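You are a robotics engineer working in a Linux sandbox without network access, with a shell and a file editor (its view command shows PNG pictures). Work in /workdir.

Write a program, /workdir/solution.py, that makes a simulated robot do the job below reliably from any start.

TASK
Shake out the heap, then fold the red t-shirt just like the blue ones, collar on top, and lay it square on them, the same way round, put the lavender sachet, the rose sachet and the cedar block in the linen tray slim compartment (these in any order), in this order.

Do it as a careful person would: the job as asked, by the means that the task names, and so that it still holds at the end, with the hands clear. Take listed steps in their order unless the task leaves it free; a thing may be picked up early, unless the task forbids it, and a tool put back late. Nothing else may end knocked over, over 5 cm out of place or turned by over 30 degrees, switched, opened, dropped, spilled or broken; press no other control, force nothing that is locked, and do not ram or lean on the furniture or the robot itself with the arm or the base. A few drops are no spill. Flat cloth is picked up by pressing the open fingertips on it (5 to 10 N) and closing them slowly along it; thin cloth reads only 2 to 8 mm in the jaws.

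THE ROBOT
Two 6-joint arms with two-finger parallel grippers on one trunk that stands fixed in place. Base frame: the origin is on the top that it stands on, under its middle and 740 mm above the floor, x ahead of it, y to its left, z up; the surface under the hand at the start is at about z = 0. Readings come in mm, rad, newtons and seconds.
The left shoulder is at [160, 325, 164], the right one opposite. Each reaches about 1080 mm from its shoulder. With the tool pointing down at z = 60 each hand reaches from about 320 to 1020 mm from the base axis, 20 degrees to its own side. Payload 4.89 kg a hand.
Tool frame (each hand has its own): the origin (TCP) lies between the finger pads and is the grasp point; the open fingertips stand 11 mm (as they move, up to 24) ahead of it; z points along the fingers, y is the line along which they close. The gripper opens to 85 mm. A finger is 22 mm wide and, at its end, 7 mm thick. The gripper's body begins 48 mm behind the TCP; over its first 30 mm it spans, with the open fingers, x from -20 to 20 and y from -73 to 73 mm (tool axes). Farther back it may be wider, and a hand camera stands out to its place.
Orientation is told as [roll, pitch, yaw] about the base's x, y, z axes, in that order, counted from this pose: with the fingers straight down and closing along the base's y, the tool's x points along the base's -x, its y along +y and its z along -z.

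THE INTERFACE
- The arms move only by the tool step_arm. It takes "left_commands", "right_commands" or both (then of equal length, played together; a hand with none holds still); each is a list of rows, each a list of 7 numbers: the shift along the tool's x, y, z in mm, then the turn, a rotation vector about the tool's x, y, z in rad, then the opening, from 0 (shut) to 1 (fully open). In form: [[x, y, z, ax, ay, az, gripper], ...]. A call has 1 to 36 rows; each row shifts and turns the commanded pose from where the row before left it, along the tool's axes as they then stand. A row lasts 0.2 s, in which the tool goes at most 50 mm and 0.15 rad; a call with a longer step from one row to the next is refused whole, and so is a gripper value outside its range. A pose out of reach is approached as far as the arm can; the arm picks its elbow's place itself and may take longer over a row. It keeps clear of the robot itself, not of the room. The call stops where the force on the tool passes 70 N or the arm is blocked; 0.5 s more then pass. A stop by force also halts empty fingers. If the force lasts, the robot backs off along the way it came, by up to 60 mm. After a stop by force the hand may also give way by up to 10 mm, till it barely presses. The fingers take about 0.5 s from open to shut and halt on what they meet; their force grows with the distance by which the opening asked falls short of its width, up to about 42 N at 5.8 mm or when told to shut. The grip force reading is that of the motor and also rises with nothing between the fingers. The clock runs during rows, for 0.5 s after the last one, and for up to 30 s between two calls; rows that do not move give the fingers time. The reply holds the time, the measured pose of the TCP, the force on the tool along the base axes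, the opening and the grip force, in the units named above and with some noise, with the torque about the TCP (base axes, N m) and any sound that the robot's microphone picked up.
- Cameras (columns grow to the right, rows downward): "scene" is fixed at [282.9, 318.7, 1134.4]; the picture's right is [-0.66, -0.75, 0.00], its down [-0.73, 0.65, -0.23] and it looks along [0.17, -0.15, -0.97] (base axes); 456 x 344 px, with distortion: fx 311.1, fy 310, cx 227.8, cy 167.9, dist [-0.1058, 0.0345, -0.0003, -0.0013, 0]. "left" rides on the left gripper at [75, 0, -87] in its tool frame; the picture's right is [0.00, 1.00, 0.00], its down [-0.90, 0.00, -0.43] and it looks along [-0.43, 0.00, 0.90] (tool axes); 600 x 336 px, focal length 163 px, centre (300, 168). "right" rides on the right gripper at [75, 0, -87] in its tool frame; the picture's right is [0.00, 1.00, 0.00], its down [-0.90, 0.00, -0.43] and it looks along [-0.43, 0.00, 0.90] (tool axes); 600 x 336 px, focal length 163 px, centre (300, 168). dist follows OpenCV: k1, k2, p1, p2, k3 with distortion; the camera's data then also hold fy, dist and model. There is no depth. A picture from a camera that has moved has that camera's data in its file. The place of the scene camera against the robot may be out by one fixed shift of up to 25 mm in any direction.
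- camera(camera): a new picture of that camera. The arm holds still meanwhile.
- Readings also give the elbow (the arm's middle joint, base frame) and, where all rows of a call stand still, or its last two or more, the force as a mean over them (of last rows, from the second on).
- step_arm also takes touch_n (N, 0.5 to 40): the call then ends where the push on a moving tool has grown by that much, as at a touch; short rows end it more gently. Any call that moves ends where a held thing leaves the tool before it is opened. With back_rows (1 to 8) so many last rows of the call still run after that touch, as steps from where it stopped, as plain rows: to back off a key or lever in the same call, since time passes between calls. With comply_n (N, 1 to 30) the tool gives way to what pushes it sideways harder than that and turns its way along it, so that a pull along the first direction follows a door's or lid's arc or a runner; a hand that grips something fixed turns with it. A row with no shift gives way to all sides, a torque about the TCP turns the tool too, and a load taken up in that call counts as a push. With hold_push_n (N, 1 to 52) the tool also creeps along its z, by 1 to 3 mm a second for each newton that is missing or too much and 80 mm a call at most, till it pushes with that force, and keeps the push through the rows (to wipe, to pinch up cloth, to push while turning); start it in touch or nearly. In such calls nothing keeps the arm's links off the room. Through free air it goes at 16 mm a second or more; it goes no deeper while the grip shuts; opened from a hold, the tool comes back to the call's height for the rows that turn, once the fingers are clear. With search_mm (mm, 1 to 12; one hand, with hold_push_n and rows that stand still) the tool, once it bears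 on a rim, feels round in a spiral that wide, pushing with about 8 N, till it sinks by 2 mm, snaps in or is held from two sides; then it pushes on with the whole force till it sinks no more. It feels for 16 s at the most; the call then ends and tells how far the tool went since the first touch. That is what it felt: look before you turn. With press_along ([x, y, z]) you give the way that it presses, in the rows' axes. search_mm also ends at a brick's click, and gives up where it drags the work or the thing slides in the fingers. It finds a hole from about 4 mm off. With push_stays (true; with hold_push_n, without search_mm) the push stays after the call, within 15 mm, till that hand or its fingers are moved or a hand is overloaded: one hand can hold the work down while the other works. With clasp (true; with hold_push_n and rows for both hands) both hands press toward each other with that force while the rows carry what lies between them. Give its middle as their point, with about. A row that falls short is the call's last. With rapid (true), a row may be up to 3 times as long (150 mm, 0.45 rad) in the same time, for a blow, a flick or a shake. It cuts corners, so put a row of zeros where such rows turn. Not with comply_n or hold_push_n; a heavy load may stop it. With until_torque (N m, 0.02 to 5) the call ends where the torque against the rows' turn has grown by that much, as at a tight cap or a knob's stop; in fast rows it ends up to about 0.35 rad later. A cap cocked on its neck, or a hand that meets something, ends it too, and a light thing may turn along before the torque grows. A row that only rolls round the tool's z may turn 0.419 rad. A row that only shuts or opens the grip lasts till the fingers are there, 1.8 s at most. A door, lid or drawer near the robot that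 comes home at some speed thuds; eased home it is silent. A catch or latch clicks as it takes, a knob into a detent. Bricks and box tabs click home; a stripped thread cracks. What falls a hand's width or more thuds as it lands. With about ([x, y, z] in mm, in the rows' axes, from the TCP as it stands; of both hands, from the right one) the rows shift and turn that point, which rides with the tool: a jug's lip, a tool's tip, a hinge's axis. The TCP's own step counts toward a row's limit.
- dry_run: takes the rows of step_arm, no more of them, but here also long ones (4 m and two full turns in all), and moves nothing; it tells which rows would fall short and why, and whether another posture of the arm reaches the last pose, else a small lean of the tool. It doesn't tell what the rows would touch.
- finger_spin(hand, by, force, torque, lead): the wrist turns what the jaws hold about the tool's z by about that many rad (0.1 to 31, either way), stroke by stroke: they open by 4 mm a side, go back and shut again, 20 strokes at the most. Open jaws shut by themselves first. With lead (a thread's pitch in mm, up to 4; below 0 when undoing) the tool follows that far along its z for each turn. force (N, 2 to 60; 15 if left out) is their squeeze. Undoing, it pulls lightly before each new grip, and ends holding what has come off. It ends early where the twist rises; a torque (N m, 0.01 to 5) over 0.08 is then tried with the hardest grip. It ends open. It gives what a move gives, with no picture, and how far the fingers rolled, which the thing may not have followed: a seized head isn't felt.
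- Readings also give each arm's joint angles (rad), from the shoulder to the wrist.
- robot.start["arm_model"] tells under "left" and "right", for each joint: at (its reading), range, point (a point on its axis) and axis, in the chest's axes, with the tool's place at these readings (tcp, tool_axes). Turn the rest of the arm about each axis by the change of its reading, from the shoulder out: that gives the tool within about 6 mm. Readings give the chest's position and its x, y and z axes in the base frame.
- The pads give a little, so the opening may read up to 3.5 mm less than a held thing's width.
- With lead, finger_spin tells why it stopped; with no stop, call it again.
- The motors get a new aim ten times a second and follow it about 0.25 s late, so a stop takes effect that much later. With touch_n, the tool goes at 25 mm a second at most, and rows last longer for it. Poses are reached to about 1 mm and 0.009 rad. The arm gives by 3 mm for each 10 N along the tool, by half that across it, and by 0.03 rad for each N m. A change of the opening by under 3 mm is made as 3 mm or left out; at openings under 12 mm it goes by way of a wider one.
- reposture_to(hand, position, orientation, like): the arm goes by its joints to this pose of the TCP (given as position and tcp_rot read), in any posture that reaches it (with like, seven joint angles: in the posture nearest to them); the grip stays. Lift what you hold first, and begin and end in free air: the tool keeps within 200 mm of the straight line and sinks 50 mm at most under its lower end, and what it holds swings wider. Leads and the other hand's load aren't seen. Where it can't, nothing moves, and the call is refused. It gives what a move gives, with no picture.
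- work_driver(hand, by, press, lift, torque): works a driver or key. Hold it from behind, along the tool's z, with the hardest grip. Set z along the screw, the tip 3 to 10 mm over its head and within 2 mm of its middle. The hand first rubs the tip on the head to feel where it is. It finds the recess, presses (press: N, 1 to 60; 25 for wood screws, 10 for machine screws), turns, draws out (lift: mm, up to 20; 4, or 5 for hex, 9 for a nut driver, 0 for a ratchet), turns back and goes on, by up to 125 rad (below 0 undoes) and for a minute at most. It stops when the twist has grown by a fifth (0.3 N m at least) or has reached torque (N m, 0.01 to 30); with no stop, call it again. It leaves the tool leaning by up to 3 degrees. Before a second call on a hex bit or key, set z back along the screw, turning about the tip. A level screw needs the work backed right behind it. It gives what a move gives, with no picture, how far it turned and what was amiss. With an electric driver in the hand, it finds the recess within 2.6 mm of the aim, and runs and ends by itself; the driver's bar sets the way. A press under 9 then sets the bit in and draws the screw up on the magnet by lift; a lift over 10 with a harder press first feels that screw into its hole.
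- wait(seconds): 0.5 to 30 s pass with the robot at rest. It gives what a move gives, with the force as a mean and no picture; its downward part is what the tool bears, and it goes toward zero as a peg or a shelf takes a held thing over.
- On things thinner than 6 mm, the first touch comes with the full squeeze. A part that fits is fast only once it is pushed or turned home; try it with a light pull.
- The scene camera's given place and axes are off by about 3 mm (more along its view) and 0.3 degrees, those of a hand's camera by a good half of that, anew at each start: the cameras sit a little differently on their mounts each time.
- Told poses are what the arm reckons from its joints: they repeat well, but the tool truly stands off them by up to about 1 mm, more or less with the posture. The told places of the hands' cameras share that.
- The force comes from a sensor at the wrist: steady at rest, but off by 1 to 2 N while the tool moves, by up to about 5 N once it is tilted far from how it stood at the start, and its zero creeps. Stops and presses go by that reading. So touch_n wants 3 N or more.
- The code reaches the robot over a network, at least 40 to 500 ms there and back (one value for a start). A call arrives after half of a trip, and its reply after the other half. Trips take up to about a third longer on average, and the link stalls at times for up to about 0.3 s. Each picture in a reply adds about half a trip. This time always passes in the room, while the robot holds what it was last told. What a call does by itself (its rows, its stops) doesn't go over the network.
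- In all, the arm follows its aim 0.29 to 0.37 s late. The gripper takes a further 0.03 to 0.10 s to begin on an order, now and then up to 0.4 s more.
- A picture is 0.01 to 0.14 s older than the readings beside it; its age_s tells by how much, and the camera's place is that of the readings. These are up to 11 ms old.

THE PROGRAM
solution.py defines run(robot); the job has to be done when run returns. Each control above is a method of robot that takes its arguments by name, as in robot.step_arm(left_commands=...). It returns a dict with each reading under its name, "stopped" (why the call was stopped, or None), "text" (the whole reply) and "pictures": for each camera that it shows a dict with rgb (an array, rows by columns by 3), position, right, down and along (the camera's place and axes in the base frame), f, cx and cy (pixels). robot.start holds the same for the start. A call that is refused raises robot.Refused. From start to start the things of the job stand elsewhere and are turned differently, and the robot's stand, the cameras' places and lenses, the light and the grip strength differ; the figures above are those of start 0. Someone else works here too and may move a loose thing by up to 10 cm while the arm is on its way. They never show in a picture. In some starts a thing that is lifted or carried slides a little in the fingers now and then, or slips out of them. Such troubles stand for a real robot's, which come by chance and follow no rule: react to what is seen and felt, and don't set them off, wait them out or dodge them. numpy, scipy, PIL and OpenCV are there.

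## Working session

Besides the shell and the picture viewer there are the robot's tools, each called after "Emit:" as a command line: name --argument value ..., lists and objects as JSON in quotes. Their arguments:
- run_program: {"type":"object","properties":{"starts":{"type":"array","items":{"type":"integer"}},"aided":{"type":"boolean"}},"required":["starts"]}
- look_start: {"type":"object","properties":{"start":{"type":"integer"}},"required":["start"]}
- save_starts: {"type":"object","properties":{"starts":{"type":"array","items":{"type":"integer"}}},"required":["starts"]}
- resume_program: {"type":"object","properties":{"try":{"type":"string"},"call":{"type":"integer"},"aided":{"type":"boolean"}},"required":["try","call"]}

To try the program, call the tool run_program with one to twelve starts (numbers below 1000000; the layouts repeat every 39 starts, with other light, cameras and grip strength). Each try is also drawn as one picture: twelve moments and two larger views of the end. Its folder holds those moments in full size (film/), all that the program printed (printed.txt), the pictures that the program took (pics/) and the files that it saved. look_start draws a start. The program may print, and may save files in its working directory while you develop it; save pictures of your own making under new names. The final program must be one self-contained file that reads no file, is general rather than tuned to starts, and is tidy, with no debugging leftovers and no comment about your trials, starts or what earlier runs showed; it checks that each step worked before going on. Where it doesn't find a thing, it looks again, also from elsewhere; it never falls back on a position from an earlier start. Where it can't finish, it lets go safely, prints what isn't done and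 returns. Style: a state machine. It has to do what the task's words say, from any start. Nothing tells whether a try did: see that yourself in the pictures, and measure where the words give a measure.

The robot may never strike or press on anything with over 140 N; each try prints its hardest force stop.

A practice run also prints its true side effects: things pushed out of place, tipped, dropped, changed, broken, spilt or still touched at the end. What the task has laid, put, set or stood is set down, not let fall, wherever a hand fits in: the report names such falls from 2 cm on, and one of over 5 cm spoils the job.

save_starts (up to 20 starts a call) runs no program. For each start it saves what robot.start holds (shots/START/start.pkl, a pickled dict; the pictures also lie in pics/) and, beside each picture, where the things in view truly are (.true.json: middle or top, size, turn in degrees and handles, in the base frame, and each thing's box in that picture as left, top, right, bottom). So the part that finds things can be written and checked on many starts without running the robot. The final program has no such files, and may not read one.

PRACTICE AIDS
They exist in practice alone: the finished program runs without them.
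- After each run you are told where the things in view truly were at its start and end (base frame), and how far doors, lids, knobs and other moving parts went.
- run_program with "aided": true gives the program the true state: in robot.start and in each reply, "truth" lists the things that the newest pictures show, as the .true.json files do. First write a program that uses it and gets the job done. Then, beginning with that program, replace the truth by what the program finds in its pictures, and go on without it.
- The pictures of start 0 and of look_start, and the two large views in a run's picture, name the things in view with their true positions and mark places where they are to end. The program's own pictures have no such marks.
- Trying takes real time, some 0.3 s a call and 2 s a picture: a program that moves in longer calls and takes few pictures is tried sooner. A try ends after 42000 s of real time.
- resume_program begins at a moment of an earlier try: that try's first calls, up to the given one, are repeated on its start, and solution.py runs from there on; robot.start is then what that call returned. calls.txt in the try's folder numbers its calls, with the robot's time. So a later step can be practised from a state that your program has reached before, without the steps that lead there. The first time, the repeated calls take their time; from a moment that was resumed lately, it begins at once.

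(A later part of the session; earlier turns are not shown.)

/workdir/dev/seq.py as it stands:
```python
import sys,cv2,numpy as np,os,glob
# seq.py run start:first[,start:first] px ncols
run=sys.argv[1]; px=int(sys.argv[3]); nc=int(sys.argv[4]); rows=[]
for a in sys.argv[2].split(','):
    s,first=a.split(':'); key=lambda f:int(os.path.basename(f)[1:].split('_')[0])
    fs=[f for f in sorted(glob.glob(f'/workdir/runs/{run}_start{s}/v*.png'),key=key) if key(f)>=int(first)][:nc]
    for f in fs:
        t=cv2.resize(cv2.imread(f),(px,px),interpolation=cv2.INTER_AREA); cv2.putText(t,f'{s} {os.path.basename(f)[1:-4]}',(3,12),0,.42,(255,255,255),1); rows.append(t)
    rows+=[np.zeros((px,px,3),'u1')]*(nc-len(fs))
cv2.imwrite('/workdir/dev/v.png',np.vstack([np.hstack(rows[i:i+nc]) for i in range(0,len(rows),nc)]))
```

Emit:
run_program --starts '[159,160,161,162,163,164,165,166,167,168,169,170]' --aided true

```text
start 159: the program ran to its end; ended at 607 s after 286 calls; force stops 0; side effects: none; picture: runs/018_start159/film.png
truly, at the start (base frame, mm): red t-shirt middle [282.0, 271.0, 32.0], its own corners (two of the hem, then the upper outer ends) [[353.0, 308.0, 1.0], [290.0, 271.0, 1.0], [197.0, 341.0, 1.0], [364.0, 223.0, 1.0]], the middle of its top edge [196.0, 258.0, 5.0], 21% lying open; lavender sachet middle [730.0, 452.0, 10.0], turned 128.0 degrees; linen tray slim compartment top [601.0, 543.0, 6.0], turned 85.0 degrees; rose sachet middle [720.0, 593.0, 10.0], turned -55.0 degrees; cedar block middle [759.0, 713.0, 10.0], turned -169.0 degrees; folded blue t-shirt middle [423.0, 554.0, 37.0], turned 86.0 degrees
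truly, at the end (base frame, mm): red t-shirt middle [434.0, 550.0, 63.0], its own corners (two of the hem, then the upper outer ends) [[350.0, 528.0, 52.0], [344.0, 583.0, 54.0], [399.0, 522.0, 67.0], [448.0, 562.0, 72.0]], the middle of its top edge [320.0, 549.0, 49.0], 26% lying open; lavender sachet middle [596.0, 468.0, 16.0], turned 85.0 degrees; linen tray slim compartment top [601.0, 543.0, 6.0], turned 85.0 degrees; rose sachet middle [610.0, 610.0, 16.0], turned -95.0 degrees; cedar block middle [600.0, 539.0, 16.0], turned -95.0 degrees; folded blue t-shirt middle [423.0, 554.0, 37.0], turned 86.0 degrees; linen tray middle [463.0, 555.0, 11.0], turned 85.0 degrees; folded blue t-shirt middle [425.0, 566.0, 16.0], turned 83.0 degrees
Setback (square the shirt with the pile): the fold is not neat.
Setback (fold in the right side): the shirt does not lie flat.
Setback (spread the shirt): the hem does not lie open.
Setback (fold in the right side): the shirt lies face up.
Setback (put the sachets and the block in the slim compartment): the fingers missed the cedar block.

start 160: the program ran to its end; ended at 462 s after 183 calls; force stops 0; side effects: none; picture: runs/018_start160/film.png
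truly, at the start (base frame, mm): red t-shirt middle [299.0, 57.0, 32.0], its own corners (two of the hem, then the upper outer ends) [[378.0, 64.0, 1.0], [306.0, 53.0, 1.0], [246.0, 153.0, 1.0], [357.0, -18.0, 1.0]], the middle of its top edge [215.0, 76.0, 5.0], 21% lying open; lavender sachet middle [831.0, 307.0, 10.0], turned 129.0 degrees; linen tray slim compartment top [717.0, 371.0, 6.0], turned 81.0 degrees; rose sachet middle [837.0, 422.0, 10.0], turned -66.0 degrees; cedar block middle [827.0, 505.0, 10.0], turned -8.0 degrees; folded blue t-shirt middle [540.0, 394.0, 37.0], turned 82.0 degrees; folded blue t-shirt middle [543.0, 408.0, 16.0], turned 79.0 degrees; linen tray middle [580.0, 393.0, 11.0], turned 81.0 degrees
truly, at the end (base frame, mm): red t-shirt middle [558.0, -141.0, 5.0], its own corners (two of the hem, then the upper outer ends) [[349.0, -302.0, 2.0], [344.0, 1.0, 2.0], [635.0, 13.0, 1.0], [640.0, -292.0, 1.0]], the middle of its top edge [754.0, -142.0, 3.0], 90% lying open; lavender sachet middle [831.0, 307.0, 10.0], turned 129.0 degrees; linen tray slim compartment top [717.0, 371.0, 6.0], turned 81.0 degrees; rose sachet middle [837.0, 422.0, 10.0], turned -66.0 degrees; cedar block middle [827.0, 505.0, 10.0], turned -8.0 degrees
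Setback (lay the shirt on the pile): forced slip.
Setback (lay the shirt on the pile): the red shirt is not in sight.
Setback (shake out the heap): the shirt has been moved.
Setback (shake out the heap): the shirt has been moved.
Setback (shake out the heap): the shirt has been moved.
Setback (shake out the heap): the shirt has been moved.
Setback (shake out the heap): the shirt has been moved.
Setback (spread the shirt): the hem does not lie open.

start 161: the program ran to its end; ended at 366 s after 163 calls; force stops 0; side effects: none; picture: runs/018_start161/film.png
truly, at the start (base frame, mm): red t-shirt middle [409.0, 103.0, 32.0], its own corners (two of the hem, then the upper outer ends) [[488.0, 106.0, 1.0], [416.0, 99.0, 1.0], [361.0, 202.0, 1.0], [463.0, 25.0, 1.0]], the middle of its top edge [325.0, 126.0, 5.0], 20% lying open; lavender sachet middle [821.0, 373.0, 10.0], turned 3.0 degrees; linen tray slim compartment top [692.0, 394.0, 6.0], turned 90.0 degrees; rose sachet middle [837.0, 286.0, 10.0], turned 145.0 degrees; cedar block middle [839.0, 506.0, 10.0], turned 69.0 degrees; folded blue t-shirt middle [514.0, 388.0, 37.0], turned 92.0 degrees; folded blue t-shirt middle [515.0, 396.0, 16.0], turned 89.0 degrees; linen tray middle [553.0, 393.0, 11.0], turned 90.0 degrees
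truly, at the end (base frame, mm): red t-shirt middle [532.0, -109.0, 6.0], its own corners (two of the hem, then the upper outer ends) [[343.0, -289.0, 2.0], [330.0, 11.0, 2.0], [622.0, 50.0, 2.0], [651.0, -305.0, 1.0]], the middle of its top edge [720.0, -66.0, 2.0], 86% lying open; lavender sachet middle [821.0, 373.0, 10.0], turned 3.0 degrees; linen tray slim compartment top [692.0, 394.0, 6.0], turned 90.0 degrees; rose sachet middle [837.0, 286.0, 10.0], turned 145.0 degrees; cedar block middle [839.0, 506.0, 10.0], turned 69.0 degrees
Setback (lay the shirt on the pile): forced slip.
Setback (lay the shirt on the pile): the shirt is not folded to size.
Setback (fold up the hem): the sides are not folded in.
Setback (fold in the left side): the right side is not folded in.
Setback (fold in the right side): the shirt does not lie flat.
Setback (spread the shirt): the hem does not lie open.
Setback (spread the shirt): the hem does not lie open.
Setback (spread the shirt): the hem does not lie open.
Setback (spread the shirt): the hem does not lie open.

start 162: the program ran to its end; ended at 92 s after 48 calls; force stops 0; side effects: none; picture: runs/018_start162/film.png
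truly, at the start (base frame, mm): red t-shirt middle [415.0, -9.0, 32.0], its own corners (two of the hem, then the upper outer ends) [[493.0, 3.0, 1.0], [422.0, -11.0, 1.0], [357.0, 85.0, 1.0], [477.0, -80.0, 1.0]], the middle of its top edge [329.0, 6.0, 5.0], 20% lying open; lavender sachet middle [871.0, 287.0, 10.0], turned 71.0 degrees; linen tray slim compartment top [774.0, 307.0, 6.0], turned 86.0 degrees; rose sachet middle [873.0, 402.0, 10.0], turned -8.0 degrees; cedar block middle [793.0, 531.0, 10.0], turned -10.0 degrees; folded blue t-shirt middle [596.0, 313.0, 37.0], turned 88.0 degrees; folded blue t-shirt middle [597.0, 324.0, 16.0], turned 85.0 degrees; linen tray middle [635.0, 315.0, 11.0], turned 86.0 degrees
truly, at the end (base frame, mm): red t-shirt middle [559.0, -142.0, 6.0], its own corners (two of the hem, then the upper outer ends) [[348.0, -303.0, 2.0], [345.0, 13.0, 1.0], [632.0, 37.0, 1.0], [667.0, -294.0, 7.0]], the middle of its top edge [751.0, -149.0, 2.0], 88% lying open; lavender sachet middle [871.0, 287.0, 10.0], turned 71.0 degrees; linen tray slim compartment top [774.0, 307.0, 6.0], turned 86.0 degrees; rose sachet middle [873.0, 402.0, 10.0], turned -8.0 degrees; cedar block middle [793.0, 531.0, 10.0], turned -10.0 degrees
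Setback (shake out the heap): forced slip.

start 163: the program ran to its end; ended at 120 s after 63 calls; force stops 0; side effects: none; picture: runs/018_start163/film.png
truly, at the start (base frame, mm): red t-shirt middle [276.0, -98.0, 32.0], its own corners (two of the hem, then the upper outer ends) [[354.0, -87.0, 1.0], [283.0, -101.0, 1.0], [219.0, -3.0, 1.0], [336.0, -170.0, 1.0]], the middle of its top edge [190.0, -81.0, 5.0], 21% lying open; lavender sachet middle [763.0, 298.0, 10.0], turned -166.0 degrees; linen tray slim compartment top [582.0, 219.0, 6.0], turned 94.0 degrees; rose sachet middle [680.0, 239.0, 10.0], turned 94.0 degrees; cedar block middle [676.0, 328.0, 10.0], turned 60.0 degrees; folded blue t-shirt middle [404.0, 202.0, 37.0], turned 95.0 degrees; folded blue t-shirt middle [402.0, 207.0, 16.0], turned 93.0 degrees; linen tray middle [443.0, 209.0, 11.0], turned 94.0 degrees
truly, at the end (base frame, mm): red t-shirt middle [560.0, -221.0, 5.0], its own corners (two of the hem, then the upper outer ends) [[344.0, -380.0, 3.0], [337.0, -64.0, 2.0], [647.0, -49.0, 1.0], [629.0, -369.0, 1.0]], the middle of its top edge [757.0, -218.0, 2.0], 92% lying open; lavender sachet middle [763.0, 298.0, 10.0], turned -166.0 degrees; linen tray slim compartment top [582.0, 219.0, 6.0], turned 94.0 degrees; rose sachet middle [680.0, 239.0, 10.0], turned 94.0 degrees; cedar block middle [676.0, 328.0, 10.0], turned 60.0 degrees
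Setback (spread the shirt): forced slip.
Setback (spread the shirt): the hem does not lie open.

start 164: the program ran to its end; ended at 138 s after 63 calls; force stops 0; side effects: none; picture: runs/018_start164/film.png
truly, at the start (base frame, mm): red t-shirt middle [331.0, -79.0, 32.0], its own corners (two of the hem, then the upper outer ends) [[411.0, -80.0, 1.0], [338.0, -83.0, 1.0], [288.0, 23.0, 1.0], [381.0, -159.0, 1.0]], the middle of its top edge [249.0, -51.0, 5.0], 21% lying open; lavender sachet middle [709.0, 188.0, 10.0], turned 112.0 degrees; linen tray slim compartment top [561.0, 221.0, 6.0], turned 72.0 degrees; rose sachet middle [691.0, 332.0, 10.0], turned 7.0 degrees; cedar block middle [713.0, 426.0, 10.0], turned 114.0 degrees; folded blue t-shirt middle [390.0, 272.0, 37.0], turned 73.0 degrees; folded blue t-shirt middle [395.0, 279.0, 16.0], turned 70.0 degrees; linen tray middle [429.0, 265.0, 11.0], turned 72.0 degrees
truly, at the end (base frame, mm): red t-shirt middle [558.0, -199.0, 5.0], its own corners (two of the hem, then the upper outer ends) [[341.0, -356.0, 2.0], [343.0, -44.0, 1.0], [629.0, -38.0, 1.0], [630.0, -356.0, 1.0]], the middle of its top edge [754.0, -199.0, 2.0], 90% lying open; lavender sachet middle [709.0, 188.0, 10.0], turned 112.0 degrees; linen tray slim compartment top [561.0, 221.0, 6.0], turned 72.0 degrees; rose sachet middle [691.0, 332.0, 10.0], turned 7.0 degrees; cedar block middle [713.0, 426.0, 10.0], turned 114.0 degrees
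Setback (spread the shirt): forced slip.
Setback (spread the shirt): the hem does not lie open.

start 165: the program ran to its end; ended at 226 s after 93 calls; force stops 0; side effects: none; picture: runs/018_start165/film.png
truly, at the start (base frame, mm): red t-shirt middle [346.0, -69.0, 32.0], its own corners (two of the hem, then the upper outer ends) [[423.0, -49.0, 1.0], [353.0, -71.0, 1.0], [278.0, 19.0, 1.0], [415.0, -133.0, 1.0]], the middle of its top edge [259.0, -63.0, 5.0], 21% lying open; lavender sachet middle [739.0, 183.0, 10.0], turned -107.0 degrees; linen tray slim compartment top [650.0, 328.0, 6.0], turned 90.0 degrees; rose sachet middle [736.0, 292.0, 10.0], turned 179.0 degrees; cedar block middle [749.0, 455.0, 10.0], turned -93.0 degrees; folded blue t-shirt middle [472.0, 322.0, 37.0], turned 92.0 degrees; folded blue t-shirt middle [473.0, 330.0, 16.0], turned 89.0 degrees; linen tray middle [511.0, 327.0, 11.0], turned 90.0 degrees
truly, at the end (base frame, mm): red t-shirt middle [561.0, -136.0, 5.0], its own corners (two of the hem, then the upper outer ends) [[347.0, -287.0, 2.0], [343.0, 15.0, 2.0], [631.0, 33.0, 1.0], [629.0, -291.0, 1.0]], the middle of its top edge [756.0, -128.0, 2.0], 90% lying open; lavender sachet middle [739.0, 183.0, 10.0], turned -107.0 degrees; linen tray slim compartment top [650.0, 328.0, 6.0], turned 90.0 degrees; rose sachet middle [736.0, 292.0, 10.0], turned 179.0 degrees
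Setback (spread the shirt): forced slip.
Setback (spread the shirt): the hem does not lie open.
Setback (shake out the heap): the pinch did not catch the cloth.
Setback (spread the shirt): the hem does not lie open.

start 166: the program ran to its end; ended at 463 s after 209 calls; force stops 0; side effects: none; picture: runs/018_start166/film.png
truly, at the start (base frame, mm): red t-shirt middle [263.0, -124.0, 32.0], its own corners (two of the hem, then the upper outer ends) [[342.0, -132.0, 1.0], [269.0, -128.0, 1.0], [229.0, -18.0, 1.0], [305.0, -208.0, 1.0]], the middle of its top edge [183.0, -88.0, 5.0], 21% lying open; lavender sachet middle [739.0, 169.0, 10.0], turned -98.0 degrees; linen tray slim compartment top [578.0, 234.0, 6.0], turned 89.0 degrees; rose sachet middle [753.0, 317.0, 10.0], turned -71.0 degrees; cedar block middle [667.0, 353.0, 10.0], turned 166.0 degrees; folded blue t-shirt middle [400.0, 232.0, 37.0], turned 90.0 degrees; linen tray middle [439.0, 237.0, 11.0], turned 89.0 degrees; folded blue t-shirt middle [401.0, 242.0, 16.0], turned 87.0 degrees
truly, at the end (base frame, mm): red t-shirt middle [556.0, -178.0, 5.0], its own corners (two of the hem, then the upper outer ends) [[328.0, -329.0, 4.0], [347.0, -26.0, 2.0], [630.0, -15.0, 1.0], [628.0, -339.0, 1.0]], the middle of its top edge [755.0, -179.0, 2.0], 89% lying open; lavender sachet middle [739.0, 169.0, 10.0], turned -98.0 degrees; linen tray slim compartment top [578.0, 234.0, 6.0], turned 89.0 degrees; rose sachet middle [753.0, 317.0, 10.0], turned -71.0 degrees; cedar block middle [667.0, 353.0, 10.0], turned 166.0 degrees
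Setback (spread the shirt): forced slip.
Setback (spread the shirt): the hem does not lie open.
Setback (spread the shirt): the hem does not lie open.
Setback (spread the shirt): the hem does not lie open.
Setback (spread the shirt): the hem does not lie open.
Setback (spread the shirt): the hem does not lie open.
Setback (spread the shirt): the hem does not lie open.
Setback (fold in the right side): the shirt lies face up.
Setback (fold in the right side): the shirt does not lie flat.
Setback (shake out the heap): the pinch did not catch the cloth.

start 167: the program ran to its end; ended at 88 s after 34 calls; force stops 0; side effects: none; picture: runs/018_start167/film.png
truly, at the start (base frame, mm): red t-shirt middle [330.0, -42.0, 32.0], its own corners (two of the hem, then the upper outer ends) [[401.0, -5.0, 1.0], [338.0, -42.0, 1.0], [245.0, 28.0, 1.0], [412.0, -90.0, 1.0]], the middle of its top edge [244.0, -55.0, 5.0], 20% lying open; lavender sachet middle [753.0, 204.0, 10.0], turned 43.0 degrees; linen tray slim compartment top [609.0, 291.0, 6.0], turned 83.0 degrees; rose sachet middle [738.0, 306.0, 10.0], turned 134.0 degrees; cedar block middle [748.0, 458.0, 10.0], turned -89.0 degrees; folded blue t-shirt middle [431.0, 308.0, 37.0], turned 84.0 degrees; folded blue t-shirt middle [434.0, 322.0, 16.0], turned 82.0 degrees; linen tray middle [471.0, 308.0, 11.0], turned 83.0 degrees
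truly, at the end (base frame, mm): red t-shirt middle [558.0, -144.0, 5.0], its own corners (two of the hem, then the upper outer ends) [[347.0, -305.0, 4.0], [341.0, -3.0, 2.0], [635.0, 26.0, 1.0], [628.0, -310.0, 1.0]], the middle of its top edge [756.0, -141.0, 2.0], 89% lying open; lavender sachet middle [753.0, 204.0, 10.0], turned 43.0 degrees; linen tray slim compartment top [609.0, 291.0, 6.0], turned 83.0 degrees; rose sachet middle [738.0, 306.0, 10.0], turned 134.0 degrees; cedar block middle [748.0, 458.0, 10.0], turned -89.0 degrees

start 168: the program ran to its end; ended at 93 s after 44 calls; force stops 0; side effects: none; picture: runs/018_start168/film.png
truly, at the start (base frame, mm): red t-shirt middle [334.0, 59.0, 32.0], its own corners (two of the hem, then the upper outer ends) [[413.0, 46.0, 1.0], [340.0, 54.0, 1.0], [306.0, 166.0, 1.0], [372.0, -28.0, 1.0]], the middle of its top edge [257.0, 98.0, 5.0], 21% lying open; lavender sachet middle [781.0, 269.0, 10.0], turned 61.0 degrees; linen tray slim compartment top [616.0, 325.0, 6.0], turned 92.0 degrees; rose sachet middle [717.0, 412.0, 10.0], turned 90.0 degrees; cedar block middle [697.0, 495.0, 10.0], turned 170.0 degrees; folded blue t-shirt middle [438.0, 314.0, 37.0], turned 93.0 degrees; folded blue t-shirt middle [437.0, 321.0, 16.0], turned 90.0 degrees; linen tray middle [477.0, 320.0, 11.0], turned 92.0 degrees
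truly, at the end (base frame, mm): red t-shirt middle [555.0, -145.0, 5.0], its own corners (two of the hem, then the upper outer ends) [[345.0, -290.0, 2.0], [345.0, 2.0, 2.0], [633.0, 26.0, 1.0], [619.0, -310.0, 5.0]], the middle of its top edge [752.0, -151.0, 2.0], 91% lying open; lavender sachet middle [781.0, 269.0, 10.0], turned 61.0 degrees; linen tray slim compartment top [616.0, 325.0, 6.0], turned 92.0 degrees; rose sachet middle [717.0, 412.0, 10.0], turned 90.0 degrees; cedar block middle [697.0, 495.0, 10.0], turned 170.0 degrees
Setback (shake out the heap): the hands did not get above the shirt.
Setback (shake out the heap): the hands did not get above the shirt.

start 169: the program ran to its end; ended at 692 s after 271 calls; force stops 0; side effects: none; picture: runs/018_start169/film.png
truly, at the start (base frame, mm): red t-shirt middle [288.0, -42.0, 32.0], its own corners (two of the hem, then the upper outer ends) [[367.0, -55.0, 1.0], [294.0, -47.0, 1.0], [261.0, 65.0, 1.0], [326.0, -129.0, 1.0]], the middle of its top edge [211.0, -3.0, 5.0], 21% lying open; lavender sachet middle [731.0, 155.0, 10.0], turned 3.0 degrees; linen tray slim compartment top [599.0, 228.0, 6.0], turned 87.0 degrees; rose sachet middle [702.0, 326.0, 10.0], turned 99.0 degrees; cedar block middle [788.0, 241.0, 10.0], turned 135.0 degrees; folded blue t-shirt middle [421.0, 232.0, 37.0], turned 89.0 degrees; folded blue t-shirt middle [422.0, 242.0, 16.0], turned 86.0 degrees; linen tray middle [460.0, 235.0, 11.0], turned 87.0 degrees
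truly, at the end (base frame, mm): red t-shirt middle [434.0, 230.0, 60.0], its own corners (two of the hem, then the upper outer ends) [[328.0, 181.0, 52.0], [335.0, 271.0, 52.0], [407.0, 189.0, 57.0], [396.0, 269.0, 69.0]], the middle of its top edge [323.0, 231.0, 49.0], 26% lying open; lavender sachet middle [593.0, 158.0, 16.0], turned 87.0 degrees; linen tray slim compartment top [599.0, 228.0, 6.0], turned 87.0 degrees; rose sachet middle [603.0, 299.0, 16.0], turned 87.0 degrees; cedar block middle [597.0, 230.0, 16.0], turned 87.0 degrees; folded blue t-shirt middle [422.0, 231.0, 37.0], turned 89.0 degrees; linen tray middle [460.0, 235.0, 11.0], turned 87.0 degrees; folded blue t-shirt middle [423.0, 242.0, 16.0], turned 86.0 degrees
Setback (square the shirt with the pile): the red shirt has come unfolded.
Setback (fold in the right side): the shirt does not lie flat.
Setback (fold in the right side): the shirt lies face up.

start 170: the program ran to its end; ended at 82 s after 33 calls; force stops 0; side effects: none; picture: runs/018_start170/film.png
truly, at the start (base frame, mm): red t-shirt middle [424.0, 176.0, 32.0], its own corners (two of the hem, then the upper outer ends) [[498.0, 207.0, 1.0], [432.0, 175.0, 1.0], [345.0, 253.0, 1.0], [502.0, 122.0, 1.0]], the middle of its top edge [338.0, 170.0, 5.0], 20% lying open; lavender sachet middle [854.0, 359.0, 10.0], turned -144.0 degrees; linen tray slim compartment top [721.0, 382.0, 6.0], turned 73.0 degrees; rose sachet middle [867.0, 571.0, 10.0], turned 70.0 degrees; cedar block middle [825.0, 647.0, 10.0], turned -22.0 degrees; folded blue t-shirt middle [550.0, 430.0, 37.0], turned 74.0 degrees; folded blue t-shirt middle [554.0, 438.0, 16.0], turned 71.0 degrees; linen tray middle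 [589.0, 423.0, 11.0], turned 73.0 degrees
truly, at the end (base frame, mm): red t-shirt middle [560.0, -141.0, 5.0], its own corners (two of the hem, then the upper outer ends) [[343.0, -301.0, 4.0], [347.0, 3.0, 2.0], [641.0, 24.0, 1.0], [636.0, -296.0, 1.0]], the middle of its top edge [757.0, -138.0, 2.0], 92% lying open; lavender sachet middle [854.0, 359.0, 10.0], turned -144.0 degrees; linen tray slim compartment top [721.0, 382.0, 6.0], turned 73.0 degrees; rose sachet middle [867.0, 571.0, 10.0], turned 70.0 degrees; cedar block middle [825.0, 647.0, 10.0], turned -22.0 degrees
```

```bash
cd /workdir; for d in runs/018_*; do echo ${d##*start} $(grep -c "== shake_out" $d/log.txt) $(grep -c "== spread" $d/log.txt) $(grep -o " R[0-9]* " $d/log.txt | tail -1) $(tail -3 $d/log.txt | cut -c1-22 | tr '\n' ' '); done; grep -v '^       ' runs/018_start160/log.txt | sed -n '/FORCED/,/== spread/p' | grep "differs\|==\|!!\|hold_push\|NOTOK\|,14[0-9]\]\|,10[0-9]\]" | cut -c1-150 | head -44; grep -H "collar offset\|overhang\|folded_packet" runs/018_start1[56]9/log.txt | cut -c1-190; python3 dev/seq.py 018 169:12,169:52,159:25,159:68,160:38,161:28,166:12 192 10
```

```text
159 5 5 R8040 t607.1 R8040 n2 l[6 lav[596,468,16] end
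160 9 3 R6422 FLAT AND FACE DOWN guard end
161 5 6 R6119 FLAT AND FACE DOWN guard end
162 2 1 R2332 FLAT AND FACE DOWN guard end
163 2 3 R2929 FLAT AND FACE DOWN guard end
164 2 3 R3240 FLAT AND FACE DOWN guard end
165 4 4 R4738 FLAT AND FACE DOWN guard end
166 9 10 R7239 FLAT AND FACE DOWN guard end
167 1 1 R2538 FLAT AND FACE DOWN guard end
168 3 1 R2264 FLAT AND FACE DOWN guard end
169 4 4 R9329 t691.3 R9329 n2 l[5 lav[593,158,16] end
170 1 1 R2248 FLAT AND FACE DOWN guard end
!! setback forced slip
== stack
!! setback the red shirt is not in sight
== survey
== shake_out
   differs 0.37 seen 1.00
!! setback the shirt has been moved
  t240.7 R4128 n1  l[356,435,101] F[0,0,0] w42.8 g0.0 r[405,83,318] F[0,0,1] w85.1 g0.0  
  t242.6 R4131 n2  l[355,434,141] F[1,1,0] w84.9 g0.1 r[405,83,318] F[0,0,1] w85.1 g0.0  
== shake_out
  t253.7 R4151 n18  l[355,434,100] F[0,1,0] w34.0 g0.1 r[399,77,321] F[0,1,1] w85.1 g0.0  
   differs 0.36 seen 1.00
!! setback the shirt has been moved
  t255.9 R4156 n1  l[355,434,101] F[0,0,0] w43.2 g0.0 r[399,77,322] F[0,1,1] w85.1 g0.1  
  t257.8 R4159 n2  l[354,433,141] F[1,0,-1] w85.1 g0.1 r[399,77,322] F[0,1,1] w85.1 g0.0  
== shake_out
  t269.4 R4179 n18  l[355,434,100] F[0,0,-1] w33.6 g0.1 r[399,75,320] F[0,0,1] w85.1 g0.1  
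   differs 0.36 seen 1.00
!! setback the shirt has been moved
  t271.7 R4184 n1  l[355,434,101] F[0,1,-1] w42.8 g0.0 r[399,75,320] F[0,1,1] w85.1 g0.1  
  t273.6 R4186 n2  l[356,434,141] F[0,1,-1] w84.9 g0.1 r[399,75,320] F[0,1,1] w85.1 g0.1  
== shake_out
  t284.7 R4213 n18  l[355,434,100] F[0,0,-1] w33.6 g0.0 r[398,76,320] F[0,0,1] w85.1 g0.1  
   differs 0.37 seen 1.00
!! setback the shirt has been moved
  t287.0 R4220 n1  l[355,434,102] F[0,0,-1] w42.8 g0.1 r[398,76,320] F[0,0,1] w85.1 g0.1  
  t289.2 R4225 n2  l[354,434,140] F[1,1,-1] w85.1 g0.1 r[398,76,320] F[0,0,1] w85.1 g0.0  
== shake_out
   differs 0.37 seen 1.00
!! setback the shirt has been moved
  t302.5 R4263 n1  l[355,433,101] F[0,1,-1] w43.2 g0.1 r[401,77,319] F[0,1,1] w85.1 g0.2  
  t304.9 R4269 n2  l[355,433,141] F[0,0,0] w85.1 g0.1 r[401,77,319] F[0,0,0] w85.1 g0.1  
== shake_out
  t315.7 R4300 n16  l[366,443,101] F[0,0,0] w33.6 g0.1 r[399,76,320] F[0,1,1] w85.1 g0.0  
   differs 0.26 seen 1.00
  t322.0 R4496 n7 hold_push_n l[367,443,15] F[3,0,6] w2.8 g29.0  
== shake_out
  t349.2 R4941 n20  l[793,-39,100] F[0,0,-1] w29.7 g0.0 r[518,-158,100] F[0,0,1] w29.7 g0.0  
   differs 0.07 seen 1.00
   differs 0.03 seen 1.00
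  t365.2 R5292 n7 hold_push_n l[794,-42,6] F[-2,0,7] w6.0 g3.2 r[519,-158,2] F[1,1,7] w2.3 g29.4  
  t375.1 R5503 n3 touch_n l[359,38,471] F[0,-2,-1] w2.3 g30.9 r[360,-319,475] F[0,3,1] w2.3 g29.7 NOTOK stopped in row 1 (right hand): the force on th
== spread
runs/018_start159/log.txt:   folded_packet ang 179.6 o[638,-141] tips[[104,40],[106,-38]] sides[[-80,68],[-88,84],[-88,89],[-87,85],[-85,81]] len 213
runs/018_start159/log.txt:   folded_packet ang 357.4 o[418,547] tips[[108,48],[111,-46]] sides[[-79,85],[-89,92],[-90,88],[-82,86],[-87,85]] len 222
runs/018_start159/log.txt:   overhang [1,-5,4,-10] size 222 180 pile 216 182 turn 1.8
runs/018_start159/log.txt:   collar offset -9
runs/018_start159/log.txt:   folded_packet ang 178.4 o[654,-149] tips[[103,51],[107,-51]] sides[[-71,67],[-88,90],[-93,94],[-91,89],[-88,90]] len 214
runs/018_start159/log.txt:   folded_packet ang 356.6 o[420,545] tips[[111,24],[112,-46]] sides[[-64,80],[-92,90],[-93,93],[-90,90],[-90,92]] len 225
runs/018_start159/log.txt:   overhang [-1,-1,6,-8] size 225 186 pile 216 181 turn 0.7
runs/018_start159/log.txt:   collar offset -11
runs/018_start169/log.txt:   folded_packet ang 182.7 o[636,-207] tips[[117,75],[111,-29]] sides[[-94,89],[-97,99],[-98,96],[-99,101],[-78,104]] len 235
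runs/018_start169/log.txt:   folded_packet ang 349.2 o[436,237] tips[[108,30],[128,-59]] sides[[-98,93],[-96,101],[-99,101],[-99,96],[-95,59]] len 257
runs/018_start169/log.txt:   overhang [3,19,9,21] size 257 201 pile 216 185 turn -9.2
runs/018_start169/log.txt:   folded_packet None
runs/018_start169/log.txt:   folded_packet ang 178.6 o[658,-197] tips[[105,56],[107,-55]] sides[[-82,80],[-101,99],[-98,97],[-94,94],[-93,93]] len 214
runs/018_start169/log.txt:   folded_packet ang -0.6 o[423,226] tips[[108,36],[108,-76]] sides[[-89,69],[-97,99],[-96,94],[-90,96],[-93,97]] len 217
runs/018_start169/log.txt:   overhang [-8,-6,7,-1] size 217 195 pile 217 185 turn 0.5
runs/018_start169/log.txt:   collar offset -4
```

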